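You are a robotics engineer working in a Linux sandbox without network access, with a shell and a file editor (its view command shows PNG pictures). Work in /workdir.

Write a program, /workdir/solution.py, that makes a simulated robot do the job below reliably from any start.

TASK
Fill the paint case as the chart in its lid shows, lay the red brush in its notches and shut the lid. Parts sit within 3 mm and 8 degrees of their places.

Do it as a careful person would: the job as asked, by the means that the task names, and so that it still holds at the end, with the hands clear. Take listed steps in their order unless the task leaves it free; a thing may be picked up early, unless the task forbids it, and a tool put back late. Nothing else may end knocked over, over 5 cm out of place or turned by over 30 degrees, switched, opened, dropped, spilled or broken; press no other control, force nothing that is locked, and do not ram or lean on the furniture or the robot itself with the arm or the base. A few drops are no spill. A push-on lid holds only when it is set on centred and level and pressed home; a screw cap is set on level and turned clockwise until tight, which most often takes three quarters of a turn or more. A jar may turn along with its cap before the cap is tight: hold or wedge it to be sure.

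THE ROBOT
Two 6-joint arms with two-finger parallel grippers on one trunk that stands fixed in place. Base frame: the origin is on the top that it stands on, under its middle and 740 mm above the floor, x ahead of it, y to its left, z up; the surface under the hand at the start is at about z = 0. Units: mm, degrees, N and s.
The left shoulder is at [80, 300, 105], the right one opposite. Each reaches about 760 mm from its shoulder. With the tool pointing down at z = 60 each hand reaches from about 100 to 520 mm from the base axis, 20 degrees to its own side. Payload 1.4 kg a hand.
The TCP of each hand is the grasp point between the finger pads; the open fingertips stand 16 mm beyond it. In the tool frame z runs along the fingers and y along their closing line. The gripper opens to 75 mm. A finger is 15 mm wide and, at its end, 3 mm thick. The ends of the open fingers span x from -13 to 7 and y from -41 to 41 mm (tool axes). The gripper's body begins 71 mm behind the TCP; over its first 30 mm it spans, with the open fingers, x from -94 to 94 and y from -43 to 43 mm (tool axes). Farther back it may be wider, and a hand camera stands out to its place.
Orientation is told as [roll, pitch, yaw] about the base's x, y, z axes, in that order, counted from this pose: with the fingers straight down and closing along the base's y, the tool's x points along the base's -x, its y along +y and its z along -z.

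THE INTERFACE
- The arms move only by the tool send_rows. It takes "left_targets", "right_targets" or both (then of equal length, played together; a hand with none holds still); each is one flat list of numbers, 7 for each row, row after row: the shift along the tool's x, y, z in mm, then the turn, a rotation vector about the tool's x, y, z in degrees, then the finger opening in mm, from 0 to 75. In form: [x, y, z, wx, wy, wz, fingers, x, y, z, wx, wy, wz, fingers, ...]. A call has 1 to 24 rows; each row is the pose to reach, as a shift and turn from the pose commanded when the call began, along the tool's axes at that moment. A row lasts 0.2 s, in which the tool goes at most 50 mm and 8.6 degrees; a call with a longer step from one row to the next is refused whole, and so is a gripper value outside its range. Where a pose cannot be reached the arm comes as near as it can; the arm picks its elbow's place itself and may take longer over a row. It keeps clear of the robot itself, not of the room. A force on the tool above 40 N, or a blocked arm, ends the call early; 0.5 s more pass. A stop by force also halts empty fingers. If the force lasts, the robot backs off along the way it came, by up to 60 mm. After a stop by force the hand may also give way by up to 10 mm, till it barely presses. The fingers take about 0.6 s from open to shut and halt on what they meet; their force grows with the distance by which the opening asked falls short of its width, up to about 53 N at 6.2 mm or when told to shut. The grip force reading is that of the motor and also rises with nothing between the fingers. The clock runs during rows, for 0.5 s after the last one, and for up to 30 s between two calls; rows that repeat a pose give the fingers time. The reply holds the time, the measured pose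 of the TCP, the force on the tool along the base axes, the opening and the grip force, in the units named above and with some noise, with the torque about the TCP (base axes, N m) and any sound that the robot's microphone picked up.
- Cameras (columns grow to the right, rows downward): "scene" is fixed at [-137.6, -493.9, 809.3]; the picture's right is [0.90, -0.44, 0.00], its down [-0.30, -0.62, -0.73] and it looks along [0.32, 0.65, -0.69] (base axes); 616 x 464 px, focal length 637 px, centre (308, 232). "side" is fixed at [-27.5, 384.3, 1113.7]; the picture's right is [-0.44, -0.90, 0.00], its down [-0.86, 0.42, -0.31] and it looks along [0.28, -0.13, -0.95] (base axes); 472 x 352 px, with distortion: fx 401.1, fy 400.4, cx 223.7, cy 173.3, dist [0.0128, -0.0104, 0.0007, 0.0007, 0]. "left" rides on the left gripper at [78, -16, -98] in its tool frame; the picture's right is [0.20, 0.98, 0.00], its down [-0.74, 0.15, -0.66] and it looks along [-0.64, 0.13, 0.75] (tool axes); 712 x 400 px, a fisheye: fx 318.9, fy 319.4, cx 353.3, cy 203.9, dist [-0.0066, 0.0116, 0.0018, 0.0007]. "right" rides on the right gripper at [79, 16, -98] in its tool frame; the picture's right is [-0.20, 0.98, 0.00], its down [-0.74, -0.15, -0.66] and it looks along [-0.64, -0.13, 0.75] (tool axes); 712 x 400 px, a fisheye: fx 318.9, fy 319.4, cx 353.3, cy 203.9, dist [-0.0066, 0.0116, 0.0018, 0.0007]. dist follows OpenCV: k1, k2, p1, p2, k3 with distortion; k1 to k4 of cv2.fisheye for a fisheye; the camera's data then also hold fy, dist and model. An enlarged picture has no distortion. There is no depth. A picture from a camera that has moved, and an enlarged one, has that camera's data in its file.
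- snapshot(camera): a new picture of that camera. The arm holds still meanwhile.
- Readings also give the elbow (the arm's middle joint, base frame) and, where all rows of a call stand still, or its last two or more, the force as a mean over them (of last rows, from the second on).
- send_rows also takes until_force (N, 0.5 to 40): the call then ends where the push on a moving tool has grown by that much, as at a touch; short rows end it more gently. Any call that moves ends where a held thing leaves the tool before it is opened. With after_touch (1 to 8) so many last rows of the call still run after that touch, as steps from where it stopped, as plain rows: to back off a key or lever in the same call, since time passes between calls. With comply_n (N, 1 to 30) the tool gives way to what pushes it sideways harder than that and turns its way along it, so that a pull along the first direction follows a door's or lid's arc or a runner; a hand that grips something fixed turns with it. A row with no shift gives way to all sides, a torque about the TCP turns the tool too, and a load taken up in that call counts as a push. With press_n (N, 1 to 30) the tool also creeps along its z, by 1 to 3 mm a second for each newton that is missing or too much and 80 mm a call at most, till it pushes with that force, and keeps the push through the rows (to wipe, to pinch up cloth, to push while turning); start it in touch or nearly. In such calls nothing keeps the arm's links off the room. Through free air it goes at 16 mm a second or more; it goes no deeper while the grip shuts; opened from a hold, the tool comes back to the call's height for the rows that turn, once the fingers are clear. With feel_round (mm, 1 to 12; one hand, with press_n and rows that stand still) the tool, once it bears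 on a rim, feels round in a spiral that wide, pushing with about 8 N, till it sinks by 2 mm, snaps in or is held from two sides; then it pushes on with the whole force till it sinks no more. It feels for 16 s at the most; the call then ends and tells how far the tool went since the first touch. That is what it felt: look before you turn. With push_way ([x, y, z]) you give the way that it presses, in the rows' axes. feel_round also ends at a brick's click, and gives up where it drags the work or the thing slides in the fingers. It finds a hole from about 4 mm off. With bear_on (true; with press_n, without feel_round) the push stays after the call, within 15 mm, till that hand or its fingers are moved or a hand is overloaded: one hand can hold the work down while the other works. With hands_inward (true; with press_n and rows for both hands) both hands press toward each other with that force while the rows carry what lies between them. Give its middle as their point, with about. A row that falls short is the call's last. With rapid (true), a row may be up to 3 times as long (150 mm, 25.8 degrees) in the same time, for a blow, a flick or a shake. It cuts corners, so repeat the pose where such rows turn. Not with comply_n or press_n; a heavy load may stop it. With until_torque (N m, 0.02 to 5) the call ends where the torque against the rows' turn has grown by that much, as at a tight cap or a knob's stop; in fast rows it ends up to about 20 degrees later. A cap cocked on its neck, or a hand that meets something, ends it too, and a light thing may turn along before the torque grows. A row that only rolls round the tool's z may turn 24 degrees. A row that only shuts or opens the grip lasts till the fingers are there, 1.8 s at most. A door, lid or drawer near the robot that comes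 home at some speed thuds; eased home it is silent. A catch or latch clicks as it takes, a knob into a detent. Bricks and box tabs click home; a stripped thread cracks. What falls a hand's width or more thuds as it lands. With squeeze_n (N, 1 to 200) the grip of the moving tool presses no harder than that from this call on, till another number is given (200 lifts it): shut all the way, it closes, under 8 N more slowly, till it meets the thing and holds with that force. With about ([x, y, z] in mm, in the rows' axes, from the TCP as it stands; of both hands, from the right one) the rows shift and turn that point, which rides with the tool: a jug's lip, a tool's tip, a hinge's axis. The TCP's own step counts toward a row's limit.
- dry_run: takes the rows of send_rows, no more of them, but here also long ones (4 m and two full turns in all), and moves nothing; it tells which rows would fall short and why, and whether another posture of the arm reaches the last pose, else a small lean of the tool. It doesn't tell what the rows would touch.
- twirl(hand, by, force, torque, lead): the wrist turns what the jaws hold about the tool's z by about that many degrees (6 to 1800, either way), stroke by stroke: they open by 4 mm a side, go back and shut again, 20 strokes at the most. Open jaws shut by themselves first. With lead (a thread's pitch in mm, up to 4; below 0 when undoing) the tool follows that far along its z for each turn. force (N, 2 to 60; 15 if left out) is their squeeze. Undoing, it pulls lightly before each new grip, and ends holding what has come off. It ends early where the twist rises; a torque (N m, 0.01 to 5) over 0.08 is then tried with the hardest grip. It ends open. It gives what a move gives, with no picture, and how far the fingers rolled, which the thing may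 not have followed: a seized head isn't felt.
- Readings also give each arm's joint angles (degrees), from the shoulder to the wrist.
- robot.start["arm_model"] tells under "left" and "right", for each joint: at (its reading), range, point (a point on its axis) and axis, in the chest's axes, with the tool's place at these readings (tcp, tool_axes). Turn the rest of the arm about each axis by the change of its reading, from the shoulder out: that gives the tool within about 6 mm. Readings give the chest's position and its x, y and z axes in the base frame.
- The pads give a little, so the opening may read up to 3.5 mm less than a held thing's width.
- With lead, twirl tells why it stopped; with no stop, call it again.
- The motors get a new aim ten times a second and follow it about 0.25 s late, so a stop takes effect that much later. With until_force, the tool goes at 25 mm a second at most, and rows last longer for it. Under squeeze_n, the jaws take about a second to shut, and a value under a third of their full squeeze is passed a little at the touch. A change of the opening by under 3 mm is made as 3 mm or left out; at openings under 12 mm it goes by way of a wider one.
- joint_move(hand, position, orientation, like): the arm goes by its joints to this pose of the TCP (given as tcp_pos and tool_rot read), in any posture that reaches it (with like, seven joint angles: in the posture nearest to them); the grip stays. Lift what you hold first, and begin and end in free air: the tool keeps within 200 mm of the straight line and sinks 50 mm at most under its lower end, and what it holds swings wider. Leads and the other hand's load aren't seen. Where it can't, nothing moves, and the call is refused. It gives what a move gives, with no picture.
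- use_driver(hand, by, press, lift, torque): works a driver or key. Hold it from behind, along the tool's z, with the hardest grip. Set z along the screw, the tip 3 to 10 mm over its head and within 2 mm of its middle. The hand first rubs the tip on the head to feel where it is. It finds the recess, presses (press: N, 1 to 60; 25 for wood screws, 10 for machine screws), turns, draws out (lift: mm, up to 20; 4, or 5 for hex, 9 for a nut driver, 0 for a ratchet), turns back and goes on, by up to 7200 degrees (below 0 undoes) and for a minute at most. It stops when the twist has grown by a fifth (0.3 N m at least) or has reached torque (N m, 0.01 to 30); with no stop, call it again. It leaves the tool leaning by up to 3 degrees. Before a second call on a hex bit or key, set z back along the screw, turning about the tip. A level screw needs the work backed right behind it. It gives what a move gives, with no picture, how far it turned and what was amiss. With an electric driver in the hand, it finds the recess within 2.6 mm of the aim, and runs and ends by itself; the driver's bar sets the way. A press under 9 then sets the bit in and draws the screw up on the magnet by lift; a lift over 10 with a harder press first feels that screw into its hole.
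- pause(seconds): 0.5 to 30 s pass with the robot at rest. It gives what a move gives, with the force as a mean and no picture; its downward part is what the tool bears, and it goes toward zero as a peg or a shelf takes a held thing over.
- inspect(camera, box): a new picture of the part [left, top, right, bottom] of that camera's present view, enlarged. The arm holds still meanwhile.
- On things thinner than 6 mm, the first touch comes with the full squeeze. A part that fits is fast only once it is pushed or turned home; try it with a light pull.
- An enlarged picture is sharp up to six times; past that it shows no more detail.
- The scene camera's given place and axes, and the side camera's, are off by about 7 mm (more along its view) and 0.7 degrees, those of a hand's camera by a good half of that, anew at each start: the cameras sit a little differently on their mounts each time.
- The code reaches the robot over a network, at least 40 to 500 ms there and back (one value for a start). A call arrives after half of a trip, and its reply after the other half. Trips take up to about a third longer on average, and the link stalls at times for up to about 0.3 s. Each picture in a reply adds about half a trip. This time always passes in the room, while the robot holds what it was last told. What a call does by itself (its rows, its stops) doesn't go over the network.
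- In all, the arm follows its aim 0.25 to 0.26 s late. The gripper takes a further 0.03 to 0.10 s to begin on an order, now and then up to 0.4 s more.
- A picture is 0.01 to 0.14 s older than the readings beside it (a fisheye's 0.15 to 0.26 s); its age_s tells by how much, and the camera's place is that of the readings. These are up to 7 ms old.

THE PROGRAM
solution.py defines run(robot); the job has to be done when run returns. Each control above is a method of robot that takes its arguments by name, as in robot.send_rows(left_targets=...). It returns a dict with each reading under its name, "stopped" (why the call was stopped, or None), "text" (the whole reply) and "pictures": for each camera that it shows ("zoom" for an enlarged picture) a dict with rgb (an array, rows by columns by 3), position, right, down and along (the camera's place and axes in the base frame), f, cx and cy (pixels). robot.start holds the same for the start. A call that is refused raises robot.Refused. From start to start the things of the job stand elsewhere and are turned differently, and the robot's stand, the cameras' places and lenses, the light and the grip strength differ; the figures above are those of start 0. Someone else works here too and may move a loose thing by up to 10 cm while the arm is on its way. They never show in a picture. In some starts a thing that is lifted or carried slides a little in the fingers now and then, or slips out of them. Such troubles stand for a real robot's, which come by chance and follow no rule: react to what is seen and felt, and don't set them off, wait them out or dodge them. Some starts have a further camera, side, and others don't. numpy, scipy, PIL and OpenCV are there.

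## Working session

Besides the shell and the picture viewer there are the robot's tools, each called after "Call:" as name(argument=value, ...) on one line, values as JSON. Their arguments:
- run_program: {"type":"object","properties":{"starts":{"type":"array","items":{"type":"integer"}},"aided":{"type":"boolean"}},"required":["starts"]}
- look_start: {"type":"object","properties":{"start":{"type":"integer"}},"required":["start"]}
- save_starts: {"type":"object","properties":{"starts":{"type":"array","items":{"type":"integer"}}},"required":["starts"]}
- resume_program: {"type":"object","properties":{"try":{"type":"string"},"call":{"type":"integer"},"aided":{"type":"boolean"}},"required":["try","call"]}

Start 0 reads:
clock: 0.0
left_tcp_pos: [398.7, 297.6, 126.6]
left_tool_rot: [-0.2, -0.3, 0.3]
left_ft_force: [-0.9, -0.3, -1.4]
left_wrist_torque: [-0.01, -0.01, -0.03]
left_width: 74.9
left_grip_force: 0.0
left_joint angles: [0.3, 24.7, 0.0, 74.0, 81.0, 89.8, 0.5]
left_elbow: [189.9, 299.1, 344.9]
right_tcp_pos: [399.2, -297.6, 130.9]
right_tool_rot: [0.3, -0.3, -0.3]
right_ft_force: [-1.0, -0.1, -0.5]
right_wrist_torque: [0.0, 0.01, 0.02]
right_width: 74.9
right_grip_force: 0.0
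right_joint angles: [0.2, 24.9, 0.0, 72.8, 82.0, 89.7, 0.5]
right_elbow: [191.1, -299.0, 344.7]
chest position: [0.1, -0.1, 105.0]
chest axes: [[1.0, 0.0, 0.0], [0.0, 1.0, 0.0], [0.0, 0.0, 1.0]]
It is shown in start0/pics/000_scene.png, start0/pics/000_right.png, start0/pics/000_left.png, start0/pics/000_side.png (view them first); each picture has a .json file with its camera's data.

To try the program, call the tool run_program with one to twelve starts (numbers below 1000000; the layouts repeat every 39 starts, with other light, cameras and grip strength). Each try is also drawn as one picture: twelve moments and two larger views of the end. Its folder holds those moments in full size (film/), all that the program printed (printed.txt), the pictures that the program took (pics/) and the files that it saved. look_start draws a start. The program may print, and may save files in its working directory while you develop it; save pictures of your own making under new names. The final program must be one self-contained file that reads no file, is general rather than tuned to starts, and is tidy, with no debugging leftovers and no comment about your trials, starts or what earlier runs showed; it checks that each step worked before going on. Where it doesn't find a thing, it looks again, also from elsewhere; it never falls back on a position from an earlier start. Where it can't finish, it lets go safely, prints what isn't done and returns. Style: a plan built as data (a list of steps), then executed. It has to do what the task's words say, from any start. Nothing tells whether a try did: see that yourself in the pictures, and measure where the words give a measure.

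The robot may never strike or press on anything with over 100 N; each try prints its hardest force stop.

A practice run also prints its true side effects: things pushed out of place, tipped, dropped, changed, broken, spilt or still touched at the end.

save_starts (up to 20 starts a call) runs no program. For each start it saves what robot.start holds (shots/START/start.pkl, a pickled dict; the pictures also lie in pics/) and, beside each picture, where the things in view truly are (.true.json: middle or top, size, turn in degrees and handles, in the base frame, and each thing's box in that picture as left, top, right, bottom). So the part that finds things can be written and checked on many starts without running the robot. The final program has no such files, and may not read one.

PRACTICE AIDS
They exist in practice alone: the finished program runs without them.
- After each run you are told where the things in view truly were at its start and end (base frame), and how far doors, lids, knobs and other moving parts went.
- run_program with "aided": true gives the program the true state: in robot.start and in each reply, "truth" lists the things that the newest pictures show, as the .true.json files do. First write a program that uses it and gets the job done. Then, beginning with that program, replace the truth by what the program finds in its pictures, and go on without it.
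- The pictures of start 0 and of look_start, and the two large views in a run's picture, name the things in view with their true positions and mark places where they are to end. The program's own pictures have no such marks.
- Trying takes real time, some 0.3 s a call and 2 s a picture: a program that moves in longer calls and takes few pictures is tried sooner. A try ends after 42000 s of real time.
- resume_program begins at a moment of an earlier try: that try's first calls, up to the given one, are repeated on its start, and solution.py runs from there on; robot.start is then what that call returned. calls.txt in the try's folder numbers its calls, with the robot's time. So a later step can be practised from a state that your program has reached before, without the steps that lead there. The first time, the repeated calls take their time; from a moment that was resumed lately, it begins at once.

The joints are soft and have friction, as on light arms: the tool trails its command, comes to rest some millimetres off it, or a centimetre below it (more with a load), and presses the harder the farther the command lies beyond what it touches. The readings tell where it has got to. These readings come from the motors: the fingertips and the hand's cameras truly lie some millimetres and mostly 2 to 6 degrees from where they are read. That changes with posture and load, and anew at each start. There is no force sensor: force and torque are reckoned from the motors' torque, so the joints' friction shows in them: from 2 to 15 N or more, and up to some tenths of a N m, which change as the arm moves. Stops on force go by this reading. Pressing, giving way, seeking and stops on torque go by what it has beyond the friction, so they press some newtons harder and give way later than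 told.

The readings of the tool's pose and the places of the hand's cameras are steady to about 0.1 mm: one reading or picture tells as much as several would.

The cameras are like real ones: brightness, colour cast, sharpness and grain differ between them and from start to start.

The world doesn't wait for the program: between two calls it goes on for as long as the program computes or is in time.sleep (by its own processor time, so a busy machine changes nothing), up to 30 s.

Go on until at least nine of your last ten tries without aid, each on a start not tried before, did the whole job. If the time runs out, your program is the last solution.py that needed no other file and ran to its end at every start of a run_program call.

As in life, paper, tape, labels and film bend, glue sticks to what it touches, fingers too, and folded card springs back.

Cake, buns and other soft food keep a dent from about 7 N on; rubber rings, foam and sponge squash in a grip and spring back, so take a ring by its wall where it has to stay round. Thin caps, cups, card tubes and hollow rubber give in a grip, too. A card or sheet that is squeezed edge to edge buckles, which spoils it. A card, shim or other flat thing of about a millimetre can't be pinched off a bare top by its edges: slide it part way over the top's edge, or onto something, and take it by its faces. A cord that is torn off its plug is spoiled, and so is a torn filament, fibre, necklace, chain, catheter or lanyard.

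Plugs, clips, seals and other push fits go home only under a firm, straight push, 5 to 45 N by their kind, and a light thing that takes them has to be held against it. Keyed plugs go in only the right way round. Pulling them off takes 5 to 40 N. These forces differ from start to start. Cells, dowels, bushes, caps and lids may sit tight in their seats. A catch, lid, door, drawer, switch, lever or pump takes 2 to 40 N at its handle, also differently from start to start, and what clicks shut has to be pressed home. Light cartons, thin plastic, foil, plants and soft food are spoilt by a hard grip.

```bash
cd /workdir; ls -laR . | head -60; nproc; free -g; python3 -c "import cv2, scipy, numpy; print(cv2.__version__, scipy.__version__, numpy.__version__)"; for f in start0/pics/*.json; do echo $f; cat $f; echo; done
```

```text
.:
total 16
drwxr-xr-x  4 agent agent 4096 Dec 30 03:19 .
drwxr-xr-x 22 root  root  4096 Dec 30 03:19 ..
drwxr-xr-x  2 agent agent 4096 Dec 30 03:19 pics
drwxr-xr-x  3 agent agent 4096 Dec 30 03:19 start0

./pics:
total 8
drwxr-xr-x 2 agent agent 4096 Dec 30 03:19 .
drwxr-xr-x 4 agent agent 4096 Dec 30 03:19 ..

./start0:
total 12
drwxr-xr-x 3 agent agent 4096 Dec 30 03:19 .
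drwxr-xr-x 4 agent agent 4096 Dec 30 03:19 ..
drwxr-xr-x 2 agent agent 4096 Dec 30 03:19 pics

./start0/pics:
total 1296
drwxr-xr-x 2 agent agent   4096 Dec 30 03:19 .
drwxr-xr-x 3 agent agent   4096 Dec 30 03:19 ..
-rw-r--r-- 1 agent agent    271 Jan  1  1970 000_left.json
-rw-r--r-- 1 agent agent 316344 Jan  1  1970 000_left.png
-rw-r--r-- 1 agent agent    272 Jan  1  1970 000_right.json
-rw-r--r-- 1 agent agent 313878 Jan  1  1970 000_right.png
-rw-r--r-- 1 agent agent    197 Jan  1  1970 000_scene.json
-rw-r--r-- 1 agent agent 424216 Jan  1  1970 000_scene.png
-rw-r--r-- 1 agent agent    274 Jan  1  1970 000_side.json
-rw-r--r-- 1 agent agent 239794 Jan  1  1970 000_side.png
2
               total        used        free      shared  buff/cache   available
Mem:               3           0           3           0           0           3
Swap:              0           0           0
4.12.0 1.16.1 2.3.5
start0/pics/000_left.json
{"position": [319.3, 280.8, 223.9], "right": [-0.2069, 0.9783, -0.0043], "down": [0.7343, 0.1581, 0.6601], "along": [0.6466, 0.1334, -0.7511], "f": 318.9, "cx": 353.3, "cy": 203.9, "fy": 319.4, "dist": [-0.0066, 0.0116, 0.0018, 0.0007], "model": "fisheye", "age_s": 0.18}
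start0/pics/000_right.json
{"position": [319.3, -279.8, 228.2], "right": [0.2081, 0.9781, 0.0065], "down": [0.7333, -0.1604, 0.6607], "along": [0.6473, -0.1327, -0.7506], "f": 318.9, "cx": 353.3, "cy": 203.9, "fy": 319.4, "dist": [-0.0066, 0.0116, 0.0018, 0.0007], "model": "fisheye", "age_s": 0.19}
start0/pics/000_scene.json
{"position": [-137.6, -493.9, 809.3], "right": [0.8973, -0.4414, 0.0], "down": [-0.3027, -0.6153, -0.7279], "along": [0.3212, 0.6531, -0.6857], "f": 637.4, "cx": 308.0, "cy": 232.0, "age_s": 0.037}
start0/pics/000_side.json
{"position": [-27.5, 384.3, 1113.7], "right": [-0.4371, -0.8994, 0.0], "down": [-0.8562, 0.4161, -0.3062], "along": [0.2754, -0.1339, -0.952], "f": 401.1, "cx": 223.7, "cy": 173.3, "fy": 400.4, "dist": [0.0128, -0.0104, 0.0007, 0.0007, 0], "model": "radial", "age_s": 0.035}
```

View /workdir/start0/pics/000_scene.png

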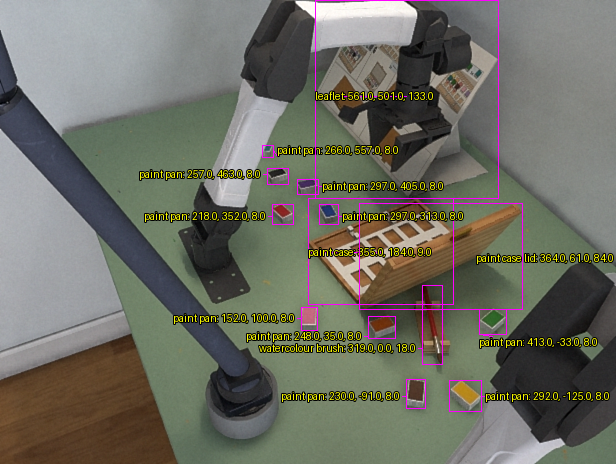

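View /workdir/start0/pics/000_right.png

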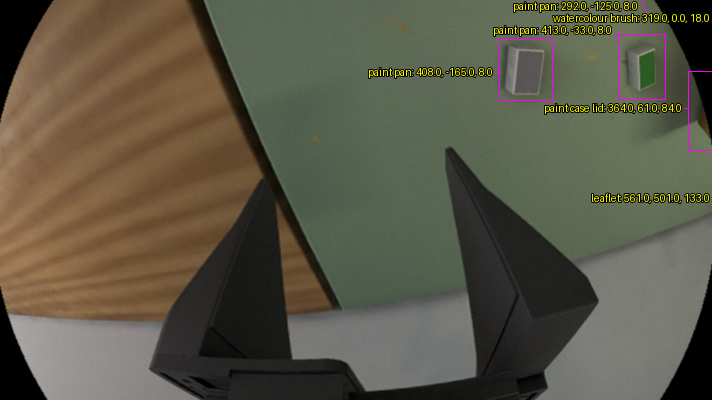

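View /workdir/start0/pics/000_left.png

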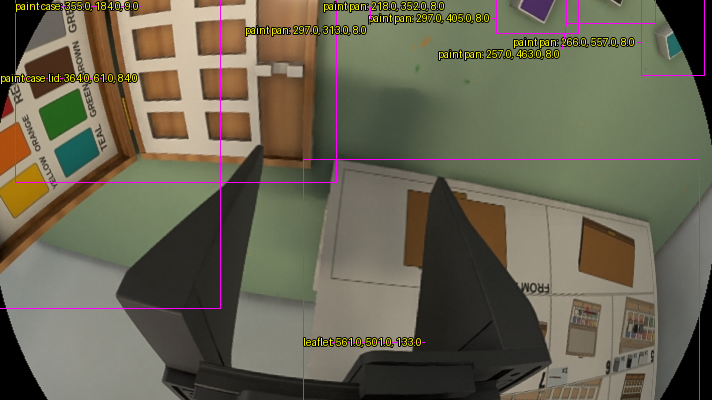

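View /workdir/start0/pics/000_side.png

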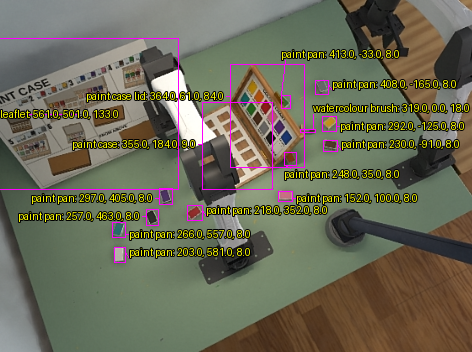

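Call:
save_starts(starts=[0,1,2,3,4,5,6,7,8,9,10,11,12,13,14,15,16,17,18,19])

```text
shots/0: start.pkl, pics/000_scene.true.json, pics/000_right.true.json, pics/000_left.true.json, pics/000_side.true.json
shots/1: start.pkl, pics/000_scene.true.json, pics/000_right.true.json, pics/000_left.true.json, pics/000_side.true.json
shots/2: start.pkl, pics/000_scene.true.json, pics/000_right.true.json, pics/000_left.true.json, pics/000_side.true.json
shots/3: start.pkl, pics/000_scene.true.json, pics/000_right.true.json, pics/000_left.true.json, pics/000_side.true.json
shots/4: start.pkl, pics/000_scene.true.json, pics/000_right.true.json, pics/000_left.true.json, pics/000_side.true.json
shots/5: start.pkl, pics/000_scene.true.json, pics/000_right.true.json, pics/000_left.true.json, pics/000_side.true.json
shots/6: start.pkl, pics/000_scene.true.json, pics/000_right.true.json, pics/000_left.true.json, pics/000_side.true.json
shots/7: start.pkl, pics/000_scene.true.json, pics/000_right.true.json, pics/000_left.true.json, pics/000_side.true.json
shots/8: start.pkl, pics/000_scene.true.json, pics/000_right.true.json, pics/000_left.true.json, pics/000_side.true.json
shots/9: start.pkl, pics/000_scene.true.json, pics/000_right.true.json, pics/000_left.true.json, pics/000_side.true.json
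shots/10: start.pkl, pics/000_scene.true.json, pics/000_right.true.json, pics/000_left.true.json, pics/000_side.true.json
shots/11: start.pkl, pics/000_scene.true.json, pics/000_right.true.json, pics/000_left.true.json, pics/000_side.true.json
shots/12: start.pkl, pics/000_scene.true.json, pics/000_right.true.json, pics/000_left.true.json, pics/000_side.true.json
shots/13: start.pkl, pics/000_scene.true.json, pics/000_right.true.json, pics/000_left.true.json, pics/000_side.true.json
shots/14: start.pkl, pics/000_scene.true.json, pics/000_right.true.json, pics/000_left.true.json, pics/000_side.true.json
shots/15: start.pkl, pics/000_scene.true.json, pics/000_right.true.json, pics/000_left.true.json, pics/000_side.true.json
shots/16: start.pkl, pics/000_scene.true.json, pics/000_right.true.json, pics/000_left.true.json, pics/000_side.true.json
shots/17: start.pkl, pics/000_scene.true.json, pics/000_right.true.json, pics/000_left.true.json, pics/000_side.true.json
shots/18: start.pkl, pics/000_scene.true.json, pics/000_right.true.json, pics/000_left.true.json, pics/000_side.true.json
shots/19: start.pkl, pics/000_scene.true.json, pics/000_right.true.json, pics/000_left.true.json, pics/000_side.true.json
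```

Call:
look_start(start=1)

```text
clock: 0.0
left_tcp_pos: [399.0, 297.0, 133.3]
left_tool_rot: [-0.3, -0.3, 0.2]
left_ft_force: [-0.6, -0.1, -0.9]
left_wrist_torque: [0.0, 0.01, -0.02]
left_width: 74.9
left_grip_force: 0.0
left_joint angles: [0.3, 24.9, 0.0, 72.2, 82.6, 89.7, 0.5]
left_elbow: [191.0, 299.0, 344.9]
right_tcp_pos: [397.1, -297.4, 131.7]
right_tool_rot: [0.3, 0.2, -0.4]
right_ft_force: [0.0, -0.1, 0.7]
right_wrist_torque: [-0.02, 0.01, 0.02]
right_width: 74.9
right_grip_force: 0.0
right_joint angles: [0.2, 24.9, 0.0, 72.6, 82.7, 89.7, 0.6]
right_elbow: [191.1, -299.1, 344.1]
chest position: [0.1, 0.0, 104.9]
chest axes: [[1.0, 0.0, 0.0], [0.0, 1.0, 0.0], [0.0, 0.0, 1.0]]
pictures: runs/002_start1/pics/000_scene.png, runs/002_start1/pics/000_right.png, runs/002_start1/pics/000_left.png, runs/002_start1/pics/000_side.png
```

```bash
cd /workdir; ls shots/0 shots/0/pics; python3 -c "
import json
for c in ['scene','side']:
    d=json.load(open(f'shots/0/pics/000_{c}.true.json'))
    print(c); print(json.dumps(d)[:6000])
import pickle
s=pickle.load(open('shots/0/start.pkl','rb'))
for k,v in s.items():
    if k!='pictures': print(k, v)
print(s['pictures'].keys(), s['pictures']['left'].keys())
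"
```

```text
shots/0:
pics
start.pkl

shots/0/pics:
000_left.json
000_left.png
000_left.true.json
000_right.json
000_right.png
000_right.true.json
000_scene.json
000_scene.png
000_scene.true.json
000_side.json
000_side.png
000_side.true.json
scene
{"time_s": 0.0, "things": [{"name": "paint case", "centre": [355.0, 184.0, 9.0], "size": [244.0, 164.0, 18.0], "yaw": -176.0, "tilt": 0, "foot_top_z": [0.0, 18.0], "box": [308, 198, 453, 304]}, {"name": "paint pan", "centre": [292.0, -125.0, 8.0], "size": [24.0, 36.0, 15.0], "yaw": 15.0, "tilt": 0, "foot_top_z": [0.0, 15.0], "box": [449, 380, 481, 411]}, {"name": "paint pan", "centre": [248.0, 35.0, 8.0], "size": [24.0, 36.0, 15.0], "yaw": 87.0, "tilt": 0, "foot_top_z": [0.0, 15.0], "box": [368, 316, 395, 338]}, {"name": "paint pan", "centre": [218.0, 352.0, 8.0], "size": [24.0, 36.0, 15.0], "yaw": 11.0, "tilt": 0, "foot_top_z": [0.0, 15.0], "box": [272, 204, 293, 224]}, {"name": "paint pan", "centre": [152.0, 100.0, 8.0], "size": [24.0, 36.0, 15.0], "yaw": -29.0, "tilt": 0, "foot_top_z": [0.0, 15.0], "box": [301, 307, 317, 330]}, {"name": "paint pan", "centre": [297.0, 405.0, 8.0], "size": [24.0, 36.0, 15.0], "yaw": -96.0, "tilt": 0, "foot_top_z": [0.0, 15.0], "box": [297, 179, 318, 194]}, {"name": "paint pan", "centre": [297.0, 313.0, 8.0], "size": [24.0, 36.0, 15.0], "yaw": -7.0, "tilt": 0, "foot_top_z": [0.0, 15.0], "box": [319, 204, 338, 224]}, {"name": "paint pan", "centre": [266.0, 557.0, 8.0], "size": [24.0, 36.0, 15.0], "yaw": 51.0, "tilt": 0, "foot_top_z": [0.0, 15.0], "box": [262, 145, 273, 157]}, {"name": "paint pan", "centre": [413.0, -33.0, 8.0], "size": [24.0, 36.0, 15.0], "yaw": -74.0, "tilt": 0, "foot_top_z": [0.0, 15.0], "box": [479, 309, 506, 334]}, {"name": "paint pan", "centre": [230.0, -91.0, 8.0], "size":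 [24.0, 36.0, 15.0], "yaw": 142.0, "tilt": 0, "foot_top_z": [0.0, 15.0], "box": [406, 379, 425, 408]}, {"name": "paint pan", "centre": [408.0, -165.0, 8.0], "size": [24.0, 36.0, 15.0], "yaw": -97.0, "tilt": 0, "foot_top_z": [0.0, 15.0]}, {"name": "paint pan", "centre": [257.0, 463.0, 8.0], "size": [24.0, 36.0, 15.0], "yaw": -90.0, "tilt": 0, "foot_top_z": [0.0, 15.0], "box": [267, 168, 288, 184]}, {"name": "paint pan", "centre": [203.0, 581.0, 8.0], "size": [24.0, 36.0, 15.0], "yaw": -109.0, "tilt": 0, "foot_top_z": [0.0, 15.0]}, {"name": "watercolour brush", "centre": [319.0, 0.0, 18.0], "size": [156.0, 9.0, 9.0], "yaw": -114.0, "tilt": 0, "foot_top_z": [14.0, 23.0], "box": [422, 285, 442, 364]}, {"name": "paint case lid", "centre": [364.0, 61.0, 84.0], "handles": [[367.0, 30.0, 165.0]], "moves": "turns", "axis": [1.0, 0.07, 0.0], "pivot": [361.0, 104.0, 12.0], "now": 112.0, "shut_open": [0.0, 112.0], "box": [359, 203, 522, 309]}, {"name": "leaflet", "centre": [561.0, 501.0, 133.0], "size": [420.0, 193.0, 265.0], "yaw": -91.0, "tilt": 0, "foot_top_z": [0.0, 265.0], "box": [315, 0, 498, 198]}]}
side
{"time_s": 0.0, "things": [{"name": "paint case", "centre": [355.0, 184.0, 9.0], "size": [244.0, 164.0, 18.0], "yaw": -176.0, "tilt": 0, "foot_top_z": [0.0, 18.0], "box": [202, 102, 272, 189]}, {"name": "paint pan", "centre": [292.0, -125.0, 8.0], "size": [24.0, 36.0, 15.0], "yaw": 15.0, "tilt": 0, "foot_top_z": [0.0, 15.0], "box": [322, 116, 336, 131]}, {"name": "paint pan", "centre": [248.0, 35.0, 8.0], "size": [24.0, 36.0, 15.0], "yaw": 87.0, "tilt": 0, "foot_top_z": [0.0, 15.0], "box": [284, 152, 296, 165]}, {"name": "paint pan", "centre": [218.0, 352.0, 8.0], "size": [24.0, 36.0, 15.0], "yaw": 11.0, "tilt": 0, "foot_top_z": [0.0, 15.0], "box": [187, 205, 202, 220]}, {"name":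 "paint pan", "centre": [152.0, 100.0, 8.0], "size": [24.0, 36.0, 15.0], "yaw": -29.0, "tilt": 0, "foot_top_z": [0.0, 15.0], "box": [278, 191, 292, 201]}, {"name": "paint pan", "centre": [297.0, 405.0, 8.0], "size": [24.0, 36.0, 15.0], "yaw": -96.0, "tilt": 0, "foot_top_z": [0.0, 15.0], "box": [159, 188, 172, 204]}, {"name": "paint pan", "centre": [297.0, 313.0, 8.0], "size": [24.0, 36.0, 15.0], "yaw": -7.0, "tilt": 0, "foot_top_z": [0.0, 15.0]}, {"name": "paint pan", "centre": [266.0, 557.0, 8.0], "size": [24.0, 36.0, 15.0], "yaw": 51.0, "tilt": 0, "foot_top_z": [0.0, 15.0], "box": [112, 222, 125, 237]}, {"name": "paint pan", "centre": [413.0, -33.0, 8.0], "size": [24.0, 36.0, 15.0], "yaw": -74.0, "tilt": 0, "foot_top_z": [0.0, 15.0], "box": [281, 95, 290, 108]}, {"name": "paint pan", "centre": [230.0, -91.0, 8.0], "size": [24.0, 36.0, 15.0], "yaw": 142.0, "tilt": 0, "foot_top_z": [0.0, 15.0], "box": [323, 140, 337, 151]}, {"name": "paint pan", "centre": [408.0, -165.0, 8.0], "size": [24.0, 36.0, 15.0], "yaw": -97.0, "tilt": 0, "foot_top_z": [0.0, 15.0], "box": [315, 80, 328, 94]}, {"name": "paint pan", "centre": [257.0, 463.0, 8.0], "size": [24.0, 36.0, 15.0], "yaw": -90.0, "tilt": 0, "foot_top_z": [0.0, 15.0], "box": [146, 209, 158, 225]}, {"name": "paint pan", "centre": [203.0, 581.0, 8.0], "size": [24.0, 36.0, 15.0], "yaw": -109.0, "tilt": 0, "foot_top_z": [0.0, 15.0], "box": [114, 247, 125, 262]}, {"name": "watercolour brush", "centre": [319.0, 0.0, 18.0], "size": [156.0, 9.0, 9.0], "yaw": -114.0, "tilt": 0, "foot_top_z": [14.0, 23.0], "box": [300, 129, 315, 132]}, {"name": "paint case lid", "centre": [364.0, 61.0, 84.0], "handles": [[367.0, 30.0, 165.0]], "moves": "turns", "axis": [1.0, 0.07, 0.0], "pivot": [361.0, 104.0, 12.0], "now": 112.0, "shut_open": [0.0, 112.0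], "box": [230, 64, 304, 167]}, {"name": "leaflet", "centre": [561.0, 501.0, 133.0], "size": [420.0, 193.0, 265.0], "yaw": -91.0, "tilt": 0, "foot_top_z": [0.0, 265.0], "box": [-25, 38, 178, 189]}]}
stopped None
text clock: 0.0
left_tcp_pos: [398.7, 297.6, 126.6]
left_tool_rot: [-0.2, -0.3, 0.3]
left_ft_force: [-0.9, -0.3, -1.4]
left_wrist_torque: [-0.01, -0.01, -0.03]
left_width: 74.9
left_grip_force: 0.0
left_joint angles: [0.3, 24.7, 0.0, 74.0, 81.0, 89.8, 0.5]
left_elbow: [189.9, 299.1, 344.9]
right_tcp_pos: [399.2, -297.6, 130.9]
right_tool_rot: [0.3, -0.3, -0.3]
right_ft_force: [-1.0, -0.1, -0.5]
right_wrist_torque: [0.0, 0.01, 0.02]
right_width: 74.9
right_grip_force: 0.0
right_joint angles: [0.2, 24.9, 0.0, 72.8, 82.0, 89.7, 0.5]
right_elbow: [191.1, -299.0, 344.7]
chest position: [0.1, -0.1, 105.0]
chest axes: [[1.0, 0.0, 0.0], [0.0, 1.0, 0.0], [0.0, 0.0, 1.0]]
clock 0.0
left_tcp_pos [398.7, 297.6, 126.6]
left_tool_rot [-0.2, -0.3, 0.3]
left_ft_force [-0.9, -0.3, -1.4]
left_wrist_torque [-0.01, -0.01, -0.03]
left_width 74.9
left_grip_force 0.0
left_joint angles [0.3, 24.7, 0.0, 74.0, 81.0, 89.8, 0.5]
left_elbow [189.9, 299.1, 344.9]
right_tcp_pos [399.2, -297.6, 130.9]
right_tool_rot [0.3, -0.3, -0.3]
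right_ft_force [-1.0, -0.1, -0.5]
right_wrist_torque [0.0, 0.01, 0.02]
right_width 74.9
right_grip_force 0.0
right_joint angles [0.2, 24.9, 0.0, 72.8, 82.0, 89.7, 0.5]
right_elbow [191.1, -299.0, 344.7]
chest position [0.1, -0.1, 105.0]
chest axes [[1.0, 0.0, 0.0], [0.0, 1.0, 0.0], [0.0, 0.0, 1.0]]
arm_model {'left': {'at': [0.26, 24.72, 0.0, 74.0, 81.02, 89.81, 0.52], 'range': [[-148.0, 173.0], [-88.0, 118.0], [0.0, 0.0], [2.0, 175.0], [-88.0, 88.0], [2.0, 178.0], [-118.0, 118.0]], 'point': [[60.0, 300.0, -40.9], [80.0, 299.9, 0.0], [80.0, 299.9, 0.0], [190.4, 299.4, 239.8], [441.7, 298.3, 262.0], [481.5, 298.1, 188.2], [442.2, 298.2, 152.7]], 'axis': [[0.0, 0.0, -1.0], [0.0045, 1.0, 0.0], [0.0, 0.0, 0.0], [0.0045, 1.0, 0.0], [0.0045, 1.0, 0.0], [1.0, -0.0045, 0.0045], [-0.0045, 0.0033, 1.0]], 'slides': [False, False, False, False, False, False, False], 'tcp': [398.7, 297.5, 21.5], 'tool_axes': [[-1.0, -0.0046, -0.0045], [-0.0046, 1.0, -0.0033], [0.0045, -0.0033, -1.0]]}, 'right': {'at': [0.22, 24.86, 0.0, 72.78, 82.02, 89.72, 0.49], 'range': [[-148.0, 173.0], [-88.0, 118.0], [0.0, 0.0], [2.0, 175.0], [-88.0, 88.0], [2.0, 178.0], [-118.0, 118.0]], 'point': [[60.0, -300.0, -40.9], [80.0, -299.9, 0.0], [80.0, -299.9, 0.0], [191.0, -299.5, 239.6], [441.8, -298.5, 266.5], [481.7, -298.4, 192.7], [442.4, -298.3, 157.2]], 'axis': [[0.0, 0.0, 1.0], [-0.0039, 1.0, 0.0], [0.0, 0.0, 0.0], [-0.0039, 1.0, 0.0], [-0.0039, 1.0, 0.0], [-1.0, -0.0039, -0.0058], [0.0058, 0.0049, -1.0]], 'slides': [False, False, False, False, False, False, False], 'tcp': [399.2, -297.5, 25.9], 'tool_axes': [[-1.0, 0.0047, -0.0058], [0.0046, 1.0, 0.0049], [0.0058, 0.0049, -1.0]]}}
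dict_keys(['scene', 'right', 'left', 'side']) dict_keys(['position', 'right', 'down', 'along', 'f', 'cx', 'cy', 'fy', 'dist', 'model', 'age_s', 'rgb'])
```

Call:
save_starts(starts=[20,21,22,23,24,25,26,27,28,29,30,31,32,33,34,35,36,37,38])

```text
shots/20: start.pkl, pics/000_scene.true.json, pics/000_right.true.json, pics/000_left.true.json, pics/000_side.true.json
shots/21: start.pkl, pics/000_scene.true.json, pics/000_right.true.json, pics/000_left.true.json, pics/000_side.true.json
shots/22: start.pkl, pics/000_scene.true.json, pics/000_right.true.json, pics/000_left.true.json, pics/000_side.true.json
shots/23: start.pkl, pics/000_scene.true.json, pics/000_right.true.json, pics/000_left.true.json, pics/000_side.true.json
shots/24: start.pkl, pics/000_scene.true.json, pics/000_right.true.json, pics/000_left.true.json, pics/000_side.true.json
shots/25: start.pkl, pics/000_scene.true.json, pics/000_right.true.json, pics/000_left.true.json, pics/000_side.true.json
shots/26: start.pkl, pics/000_scene.true.json, pics/000_right.true.json, pics/000_left.true.json, pics/000_side.true.json
shots/27: start.pkl, pics/000_scene.true.json, pics/000_right.true.json, pics/000_left.true.json, pics/000_side.true.json
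shots/28: start.pkl, pics/000_scene.true.json, pics/000_right.true.json, pics/000_left.true.json, pics/000_side.true.json
shots/29: start.pkl, pics/000_scene.true.json, pics/000_right.true.json, pics/000_left.true.json, pics/000_side.true.json
shots/30: start.pkl, pics/000_scene.true.json, pics/000_right.true.json, pics/000_left.true.json, pics/000_side.true.json
shots/31: start.pkl, pics/000_scene.true.json, pics/000_right.true.json, pics/000_left.true.json, pics/000_side.true.json
shots/32: start.pkl, pics/000_scene.true.json, pics/000_right.true.json, pics/000_left.true.json, pics/000_side.true.json
shots/33: start.pkl, pics/000_scene.true.json, pics/000_right.true.json, pics/000_left.true.json, pics/000_side.true.json
shots/34: start.pkl, pics/000_scene.true.json, pics/000_right.true.json, pics/000_left.true.json, pics/000_side.true.json
shots/35: start.pkl, pics/000_scene.true.json, pics/000_right.true.json, pics/000_left.true.json, pics/000_side.true.json
shots/36: start.pkl, pics/000_scene.true.json, pics/000_right.true.json, pics/000_left.true.json, pics/000_side.true.json
shots/37: start.pkl, pics/000_scene.true.json, pics/000_right.true.json, pics/000_left.true.json, pics/000_side.true.json
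shots/38: start.pkl, pics/000_scene.true.json, pics/000_right.true.json, pics/000_left.true.json, pics/000_side.true.json
```

```bash
cd /workdir; mkdir -p dev view; cat > dev/summ.py <<'E'
import json,pickle,numpy as np
from PIL import Image, ImageDraw
def truth(n):
    T={}
    for c in ['scene','side','left','right']:
        try: d=json.load(open(f'/workdir/shots/{n}/pics/000_{c}.true.json'))
        except: continue
        for t in d['things']:
            T[(t['name'],tuple(t['centre']))]=t
    return list(T.values())
if __name__=='__main__':
  for n in range(39):
    s=pickle.load(open(f'shots/{n}/start.pkl','rb'))
    T=truth(n)
    print('==',n,list(s['pictures']),s['pictures']['scene']['position'],s['pictures']['scene']['rgb'].shape, s['left_tcp_pos'])
    for t in T:
        if t['name']!='paint pan':
            print('   ',{k:v for k,v in t.items() if k not in('box','tilt','moves')})
    P=[t for t in T if t['name']=='paint pan']
    print('    pans',len(P),set(tuple(t['size']) for t in P),[(int(t['centre'][0]),int(t['centre'][1]),int(t['centre'][2])) for t in P])
E
python3 dev/summ.py | sed "s/'//g; s/\.0//g" | head -130
```

```text
== 0 [scene, right, left, side] [-137.6 -493.9  809.3] (464, 616, 3) [398.7, 297.6, 126.6]
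    {name: paint case, centre: [355, 184, 9], size: [244, 164, 18], yaw: -176, foot_top_z: [0, 18]}
    {name: watercolour brush, centre: [319, 0, 18], size: [156, 9, 9], yaw: -114, foot_top_z: [14, 23]}
    {name: paint case lid, centre: [364, 61, 84], handles: [[367, 30, 165]], axis: [1, 07, 0], pivot: [361, 104, 12], now: 112, shut_open: [0, 112]}
    {name: leaflet, centre: [561, 501, 133], size: [420, 193, 265], yaw: -91, foot_top_z: [0, 265]}
    pans 12 {(24, 36, 15)} [(292, -125, 8), (248, 35, 8), (218, 352, 8), (152, 100, 8), (297, 405, 8), (297, 313, 8), (266, 557, 8), (413, -33, 8), (230, -91, 8), (408, -165, 8), (257, 463, 8), (203, 581, 8)]
== 1 [scene, right, left, side] [ -520.1 -1250.9  1028.5] (464, 616, 3) [399, 297, 133.3]
    {name: paint case, centre: [400, -42, 9], size: [244, 164, 18], yaw: -178, foot_top_z: [0, 18]}
    {name: watercolour brush, centre: [422, -267, 18], size: [156, 9, 9], yaw: -103, foot_top_z: [14, 23]}
    {name: brush rest, centre: [422, -267, 10], size: [90, 40, 20], yaw: -103, foot_top_z: [0, 20]}
    {name: paint case lid, centre: [404, -165, 84], handles: [[405, -196, 165]], axis: [1, 03, 0], pivot: [402, -122, 12], now: 112, shut_open: [0, 112]}
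    pans 12 {(24, 36, 15)} [(182, -235, 8), (293, -192, 8), (199, 85, 8), (527, -381, 8), (292, 364, 8), (370, 220, 8), (187, 182, 8), (497, -289, 8), (507, -207, 8), (316, -282, 8), (287, 154, 8), (337, 286, 8)]
== 2 [scene, right, left, side] [-148.  -484.7  697.8] (464, 616, 3) [399, 297.5, 124.5]
    {name: paint case, centre: [242, 110, 9], size: [244, 164, 18], yaw: -126, foot_top_z: [0, 18]}
    {name: watercolour brush, centre: [194, -160, 18], size: [156, 9, 9], yaw: -132, foot_top_z: [14, 23]}
    {name: brush rest, centre: [194, -160, 10], size: [90, 40, 20], yaw: -132, foot_top_z: [0, 20]}
    {name: paint case lid, centre: [342, 38, 84], handles: [[368, 19, 165]], axis: [0.59, 0.81, 0], pivot: [307, 63, 12], now: 112, shut_open: [0, 112]}
    pans 12 {(24, 36, 15)} [(-110, -28, 8), (166, -50, 8), (501, 393, 8), (15, -98, 8), (478, 454, 8), (439, 100, 8), (295, 330, 8), (106, -24, 8), (21, 89, 8), (232, -270, 8), (532, 340, 8), (354, 431, 8)]
== 3 [scene, right, left, side] [ 497.1 -482.2  940.2] (464, 616, 3) [399.1, 297.7, 111]
    {name: paint case, centre: [343, 74, 9], size: [244, 164, 18], yaw: -91, foot_top_z: [0, 18]}
    {name: watercolour brush, centre: [411, -145, 18], size: [156, 9, 9], yaw: -95, foot_top_z: [14, 23]}
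    {name: brush rest, centre: [411, -145, 10], size: [90, 40, 20], yaw: -95, foot_top_z: [0, 20]}
    {name: leaflet, centre: [591, 381, 133], size: [420, 193, 265], yaw: -83, foot_top_z: [0, 265]}
    pans 12 {(24, 36, 15)} [(524, 55, 8), (207, 175, 8), (310, 330, 8), (106, -95, 8), (281, 271, 8), (500, -62, 8), (153, 258, 8), (186, -248, 8), (315, -329, 8), (584, -86, 8), (225, 430, 8), (398, 256, 8)]
== 4 [scene, right, left, side] [  367.4 -1449.8  1027.3] (464, 616, 3) [398.4, 297.4, 131.9]
    {name: paint case, centre: [368, -38, 9], size: [244, 164, 18], yaw: -93, foot_top_z: [0, 18]}
    {name: watercolour brush, centre: [389, -310, 18], size: [156, 9, 9], yaw: -115, foot_top_z: [14, 23]}
    {name: brush rest, centre: [389, -310, 10], size: [90, 40, 20], yaw: -115, foot_top_z: [0, 20]}
    {name: leaflet, centre: [566, 333, 133], size: [420, 193, 265], yaw: -85, foot_top_z: [0, 265]}
    pans 12 {(24, 36, 15)} [(239, -126, 8), (219, -422, 8), (160, 223, 8), (499, -173, 8), (229, 399, 8), (555, -51, 8), (346, 179, 8), (182, -231, 8), (626, -145, 8), (371, -199, 8), (291, 193, 8), (188, -44, 8)]
== 5 [scene, right, left, side] [-96.8  25.1 619. ] (464, 616, 3) [398.1, 297.6, 124]
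    {name: paint case, centre: [367, 138, 9], size: [244, 164, 18], yaw: 8, foot_top_z: [0, 18]}
    {name: watercolour brush, centre: [380, -123, 18], size: [156, 9, 9], yaw: -77, foot_top_z: [14, 23]}
    {name: paint case lid, centre: [349, 260, 84], handles: [[345, 291, 165]], axis: [-0.99, -0.14, 0], pivot: [356, 217, 12], now: 112, shut_open: [0, 112]}
    {name: brush rest, centre: [380, -123, 10], size: [90, 40, 20], yaw: -77, foot_top_z: [0, 20]}
    {name: leaflet, centre: [608, 479, 133], size: [420, 193, 265], yaw: -93, foot_top_z: [0, 265]}
    pans 11 {(24, 36, 15)} [(289, -135, 8), (87, -133, 8), (174, 109, 8), (459, -182, 8), (375, 348, 8), (163, 234, 8), (265, -15, 8), (273, -218, 8), (199, -104, 8), (348, 451, 8), (101, 469, 8)]
== 6 [scene, right, left, side] [-86.4  -5.8 624.7] (464, 616, 3) [399.7, 297.1, 114.1]
    {name: paint case, centre: [340, 14, 9], size: [244, 164, 18], yaw: -93, foot_top_z: [0, 18]}
    {name: watercolour brush, centre: [374, -275, 18], size: [156, 9, 9], yaw: -125, foot_top_z: [14, 23]}
    {name: brush rest, centre: [374, -275, 10], size: [90, 40, 20], yaw: -125, foot_top_z: [0, 20]}
    {name: leaflet, centre: [588, 235, 133], size: [420, 193, 265], yaw: -85, foot_top_z: [0, 265]}
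    pans 12 {(24, 36, 15)} [(188, -160, 8), (180, -280, 8), (316, 381, 8), (478, -220, 8), (246, 270, 8), (164, 49, 8), (385, 355, 8), (255, -441, 8), (480, -379, 8), (278, -235, 8), (421, 206, 8), (303, 231, 8)]
== 7 [scene, right, left, side] [-702.6 -856.2 1236.9] (464, 616, 3) [399.1, 297.8, 131.8]
    {name: paint case, centre: [440, -37, 9], size: [244, 164, 18], yaw: 149, foot_top_z: [0, 18]}
    {name: watercolour brush, centre: [451, -272, 18], size: [156, 9, 9], yaw: -100, foot_top_z: [14, 23]}
    {name: brush rest, centre: [451, -272, 10], size: [90, 40, 20], yaw: -100, foot_top_z: [0, 20]}
    {name: leaflet, centre: [559, 325, 133], size: [420, 193, 265], yaw: -90, foot_top_z: [0, 265]}
    pans 12 {(24, 36, 15)} [(126, -22, 8), (541, -216, 8), (344, 382, 8), (344, -341, 8), (113, 78, 8), (190, 37, 8), (343, 183, 8), (157, -292, 8), (214, -343, 8), (361, -244, 8), (232, 262, 8), (410, 165, 8)]
== 8 [scene, right, left, side] [  29.3  -38.3 1108.2] (464, 616, 3) [399.8, 297.7, 117]
    {name: paint case, centre: [345, -107, 9], size: [244, 164, 18], yaw: -98, foot_top_z: [0, 18]}
    {name: watercolour brush, centre: [411, -393, 18], size: [156, 9, 9], yaw: -73, foot_top_z: [14, 23]}
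    {name: brush rest, centre: [411, -393, 10], size: [90, 40, 20], yaw: -73, foot_top_z: [0, 20]}
    {name: paint case lid, centre: [467, -125, 84], handles: [[499, -129, 165]], axis: [0.14, 0.99, 0], pivot: [425, -119, 12], now: 112, shut_open: [0, 112]}
    pans 12 {(24, 36, 15)} [(546, -432, 8), (197, -167, 8), (436, 62, 8), (575, -233, 8), (365, 123, 8), (108, 40, 8), (86, 112, 8), (211, -303, 8), (435, -278, 8), (308, -416, 8), (283, 72, 8), (210, 58, 8)]
== 9 [scene, right, left, side] [-92.1 -12.8 620. ] (464, 616, 3) [398.2, 297.3, 131.5]
    {name: paint case, centre: [362, -108, 9], size: [244, 164, 18], yaw: -91, foot_top_z: [0, 18]}
    {name: watercolour brush, centre: [389, -341, 18], size: [156, 9, 9], yaw: -83, foot_top_z: [14, 23]}
    {name: brush rest, centre: [389, -341, 10], size: [90, 40, 20], yaw: -83, foot_top_z: [0, 20]}
    {name: paint case lid, centre: [485, -111, 84], handles: [[517, -112, 165]], axis: [02, 1, 0], pivot: [442, -110, 12], now: 112, shut_open: [0, 112]}
    pans 12 {(24, 36, 15)} [(562, -318, 8), (340, -507, 8), (90, 6, 8), (198, -285, 8), (188, -66, 8), (191, 174, 8), (332, 240, 8), (192, -467, 8), (186, -134, 8), (517, -125, 8), (270, 84, 8), (420, 71, 8)]
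== 10 [scene, right, left, side] [  20.7 -399.6  987. ] (464, 616, 3) [307.6, 297.8, 131.6]
    {name: paint case, centre: [298, 160, 9], size: [244, 164, 18], yaw: -90, foot_top_z: [0, 18]}
    {name: watercolour brush, centre: [379, -118, 18], size: [156, 9, 9], yaw: -88, foot_top_z: [14, 23]}
    {name: paint case lid, centre: [421, 161, 84], handles: [[453, 161, 165]], axis: [-01, 1, 0], pivot: [378, 160, 12], now: 112, shut_open: [0, 112]}
    {name: brush rest, centre: [379, -118, 10], size: [90, 40, 20], yaw: -88, foot_top_z: [0, 20]}
    pans 12 {(24, 36, 15)} [(153, 115, 8), (105, -64, 8), (352, 388, 8), (537, -22, 8), (290, 338, 8), (147, 443, 8), (442, 391, 8), (540, -86, 8), (243, -67, 8), (230, -228, 8), (441, 273, 8), (331, 571, 8)]
== 11 [scene, right, left, side] [ -65.2 -526.7  855.9] (464, 616, 3) [398, 297.3, 131.9]
    {name: paint case, centre: [301, 71, 9], size: [244, 164, 18], yaw: -91, foot_top_z: [0, 18]}
    {name: watercolour brush, centre: [396, -161, 18], size: [156, 9, 9], yaw: -81, foot_top_z: [14, 23]}
    {name: leaflet, centre: [528, 330, 133], size: [420, 193, 265], yaw: -87, foot_top_z: [0, 265]}
    {name: brush rest, centre: [396, -161, 10], size: [90, 40, 20], yaw: -81, foot_top_z: [0, 20]}
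    pans 12 {(24, 36, 15)} [(427, 28, 8), (213, -118, 8), (268, 232, 8), (319, -316, 8), (196, 318, 8), (360, 277, 8), (380, 425, 8), (448, -243, 8), (146, -183, 8), (272, -172, 8), (164, 220, 8), (293, 293, 8)]
== 12 [scene, right, left, side] [-97.7  19.1 616.4] (464, 616, 3) [398.1, 297.1, 131.4]
    {name: paint case, centre: [339, 166, 9], size: [244, 164, 18], yaw: -90, foot_top_z: [0, 18]}
    {name: watercolour brush, centre: [490, -71, 18], size: [156, 9, 9], yaw: -106, foot_top_z: [14, 23]}
    {name: paint case lid, centre: [462, 166, 84], handles: [[494, 166, 165]], axis: [0, 1, 0], pivot: [419, 166, 12], now: 112, shut_open: [0, 112]}
    {name: leaflet, centre: [587, 446, 133], size: [420, 193, 265], yaw: -97, foot_top_z: [0, 265]}
    pans 12 {(24, 36, 15)} [(526, 88, 8), (272, -132, 8), (182, 170, 8), (221, -230, 8), (111, 476, 8), (372, 323, 8), (190, 284, 8), (346, -41, 8), (285, -240, 8), (248, 1, 8), (308, 323, 8), (293, 391, 8)]
== 13 [scene, right, left, side] [-663.9 -509.  1007.6] (464, 616, 3) [398.2, 297.4, 131.9]
    {name: paint case, centre: [354, 224, 9], size: [244, 164, 18], yaw: 170, foot_top_z: [0, 18]}
    {name: watercolour brush, centre: [433, -33, 18], size: [156, 9, 9], yaw: -73, foot_top_z: [14, 23]}
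    {name: paint case lid, centre: [333, 103, 84], handles: [[328, 72, 165]], axis: [0.99, -0.17, 0], pivot: [340, 145, 12], now: 112, shut_open: [0, 112]}
    {name: brush rest, centre: [433, -33, 10], size: [90, 40, 20], yaw: -73, foot_top_z: [0, 20]}
    pans 12 {(24, 36, 15)} [(333, 30, 8), (180, 325, 8), (207, 433, 8), (233, -117, 8), (240, 371, 8), (285, 578, 8), (207, 586, 8), (84, -16, 8), (60, -80, 8), (299, -62, 8), (121, 188, 8), (209, 530, 8)]
== 14 [scene, right, left, side] [-292.1 -755.4  769.8] (464, 616, 3) [398.3, 297.2, 137.5]
    {name: paint case, centre: [294, -176, 9], size: [244, 164, 18], yaw: -90, foot_top_z: [0, 18]}
    {name: watercolour brush, centre: [385, -415, 18], size: [156, 9, 9], yaw: -90, foot_top_z: [14, 23]}
    {name: paint case lid, centre: [417, -177, 84], handles: [[449, -177, 165]], axis: [0, 1, 0], pivot: [374, -177, 12], now: 112, shut_open: [0, 112]}
    {name: brush rest, centre: [385, -415, 10], size: [90, 40, 20], yaw: -90, foot_top_z: [0, 20]}
    {name: leaflet, centre: [558, 131, 133], size: [420, 193, 265], yaw: -91, foot_top_z: [0, 265]}
    pans 11 {(24, 36, 15)} [(314, -479, 8), (202, 53, 8), (229, -536, 8), (315, 36, 8), (162, -82, 8), (378, 41, 8), (143, -361, 8), (100, -164, 8), (323, -326, 8), (115, 99, 8), (253, 163, 8)]
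== 15 [scene, right, left, side] [-82.5 -13.8 630.3] (464, 616, 3) [399.1, 297.4, 129.8]
    {name: paint case, centre: [285, -9, 9], size: [244, 164, 18], yaw: -74, foot_top_z: [0, 18]}
    {name: watercolour brush, centre: [385, -323, 18], size: [156, 9, 9], yaw: -59, foot_top_z: [14, 23]}
    {name: brush rest, centre: [385, -323, 10], size: [90, 40, 20], yaw: -59, foot_top_z: [0, 20]}
    {name: leaflet, centre: [586, 197, 133], size: [420, 193, 265], yaw: -95, foot_top_z: [0, 265]}
    pans 12 {(24, 36, 15)} [(256, -243, 8), (195, -377, 8), (359, 182, 8), (449, -173, 8), (425, 232, 8), (126, 192, 8), (206, 289, 8), (513, -363, 8), (520, -240, 8), (159, -193, 8), (185, 201, 8), (402, 297, 8)]
== 16 [scene, right, left, side] [ 344.3 -500.7  918.3] (464, 616, 3) [398.9, 297.4, 131.6]
    {name: paint case, centre: [327, 157, 9], size: [244, 164, 18], yaw: -94, foot_top_z: [0, 18]}
    {name: watercolour brush, centre: [453, -89, 18], size: [156, 9, 9], yaw: -106, foot_top_z: [14, 23]}
    {name: paint case lid, centre: [450, 149, 84], handles: [[481, 147, 165]], axis: [07, 1, 0], pivot: [407, 152, 12], now: 112, shut_open: [0, 112]}
    {name: brush rest, centre: [453, -89, 10], size: [90, 40, 20], yaw: -106, foot_top_z: [0, 20]}
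    pans 12 {(24, 36, 15)} [(348, -245, 8), (66, 60, 8), (385, 379, 8), (307, -77, 8), (199, 428, 8), (350, 454, 8), (305, 578, 8), (171, 111, 8), (230, -24, 8), (378, -142, 8), (146, 248, 8), (307, 326, 8)]
== 17 [scene, right, left, side] [-173.5 -717.7  679.4] (464, 616, 3) [399.2, 297, 124.4]
    {name: paint case, centre: [521, -66, 9], size: [244, 164, 18], yaw: -179, foot_top_z: [0, 18]}
    {name: watercolour brush, centre: [386, -255, 18], size: [156, 9, 9], yaw: -66, foot_top_z: [14, 23]}
    {name: brush rest, centre: [386, -255, 10], size: [90, 40, 20], yaw: -66, foot_top_z: [0, 20]}
    {name: paint case lid, centre: [523, -190, 84], handles: [[523, -221, 165]], axis: [1, 01, 0], pivot: [522, -146, 12], now: 112, shut_open: [0, 112]}
    pans 12 {(24, 36, 15)} [(306, -413, 8), (165, -267, 8), (136, -12, 8), (159, -433, 8), (346, 163, 8), (149, 75, 8), (325, 278, 8), (245, 95, 8), (485, -286, 8), (314, -50, 8), (448, 118, 8), (279, 189, 8)]
== 18 [scene, right, left, side] [-169.8 -508.8  697.3] (464, 616, 3) [399.5, 297.9, 112.7]
    {name: paint case, centre: [339, 89, 9], size: [244, 164, 18], yaw: -87, foot_top_z: [0, 18]}
    {name: watercolour brush, centre: [353, -159, 18], size: [156, 9, 9], yaw: -71, foot_top_z: [14, 23]}
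    {name: leaflet, centre: [556, 386, 133], size: [420, 193, 265], yaw: -94, foot_top_z: [0, 265]}
    {name: brush rest, centre: [353, -159, 10], size: [90, 40, 20], yaw: -71, foot_top_z: [0, 20]}
    pans 12 {(24, 36, 15)} [(475, -271, 8), (636, -51, 8), (366, 404, 8), (70, -146, 8), (105, 66, 8), (261, 383, 8), (215, 304, 8), (178, 42, 8), (139, -38, 8), (178, -98, 8), (355, 250, 8), (188, 421, 8)]
== 19 [scene, right, left, side] [-121.2  579.8  905. ] (464, 616, 3) [397.8, 297.5, 132]
    {name: paint case, centre: [463, 85, 9], size: [244, 164, 18], yaw: -174, foot_top_z: [0, 18]}
    {name: watercolour brush, centre: [357, -149, 18], size: [156, 9, 9], yaw: -95, foot_top_z: [14, 23]}
    {name: leaflet, centre: [532, 415, 133], size: [420, 193, 265], yaw: -87, foot_top_z: [0, 265]}
    {name: brush rest, centre: [357, -149, 10], size: [90, 40, 20], yaw: -95, foot_top_z: [0, 20]}
    pans 12 {(24, 36, 15)} [(291, -142, 8), (121, 208, 8), (143, 116, 8), (284, -42, 8), (258, 381, 8), (360, 310, 8), (299, 300, 8), (166, 10, 8), (281, 90, 8), (215, -290, 8), (369, 373, 8), (113, 499, 8)]
== 20 [scene, right, left, side] [-84.8  -5.5 626.3] (464, 616, 3) [398.9, 297.5, 133.8]
    {name: paint case, centre: [326, -85, 9], size: [244, 164, 18], yaw: -89, foot_top_z: [0, 18]}
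    {name: watercolour brush, centre: [469, -358, 18], size: [156, 9, 9], yaw: -79, foot_top_z: [14, 23]}
    {name: brush rest, centre: [469, -358, 10], size: [90, 40, 20], yaw: -79, foot_top_z: [0, 20]}
    {name: leaflet, centre: [599, 189, 133], size: [420, 193, 265], yaw: -96, foot_top_z: [0, 265]}
    pans 12 {(24, 36, 15)} [(233, -405, 8), (423, -516, 8), (418, 86, 8), (413, -268, 8), (356, 154, 8), (472, -179, 8), (424, 178, 8), (214, -255, 8), (324, -246, 8), (187, -144, 8), (169, -16, 8), (236, 225, 8)]
== 21 [scene, right, left, side] [  57.4  154.7 1070.9] (464, 616, 3) [399.5, 297.6, 123]
    {name: paint case, centre: [442, -56, 9], size: [244, 164, 18], yaw: 6, foot_top_z: [0, 18]}Traceback (most recent call last):
  File "/workdir/dev/summ.py", line 18, in <module>
    print('   ',{k:v for k,v in t.items() if k not in('box','tilt','moves')})
    ~~~~~^^^^^^^^^^^^^^^^^^^^^^^^^^^^^^^^^^^^^^^^^^^^^^^^^^^^^^^^^^^^^^^^^^^^
BrokenPipeError: [Errno 32] Broken pipe
```

```bash
cd /workdir; python3 -c "
from PIL import Image, ImageDraw
for k in range(0,39,6):
    M=Image.new('RGB',(616*3,464*2))
    for i,n in enumerate(range(k,min(39,k+6))):
        im=Image.open(f'shots/{n}/pics/000_scene.png').convert('RGB'); ImageDraw.Draw(im).text((5,5),str(n),fill='red')
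        M.paste(im,((i%3)*616,(i//3)*464))
    M.save(f'view/sc{k}.png')
"
```

```text
(no output)
```

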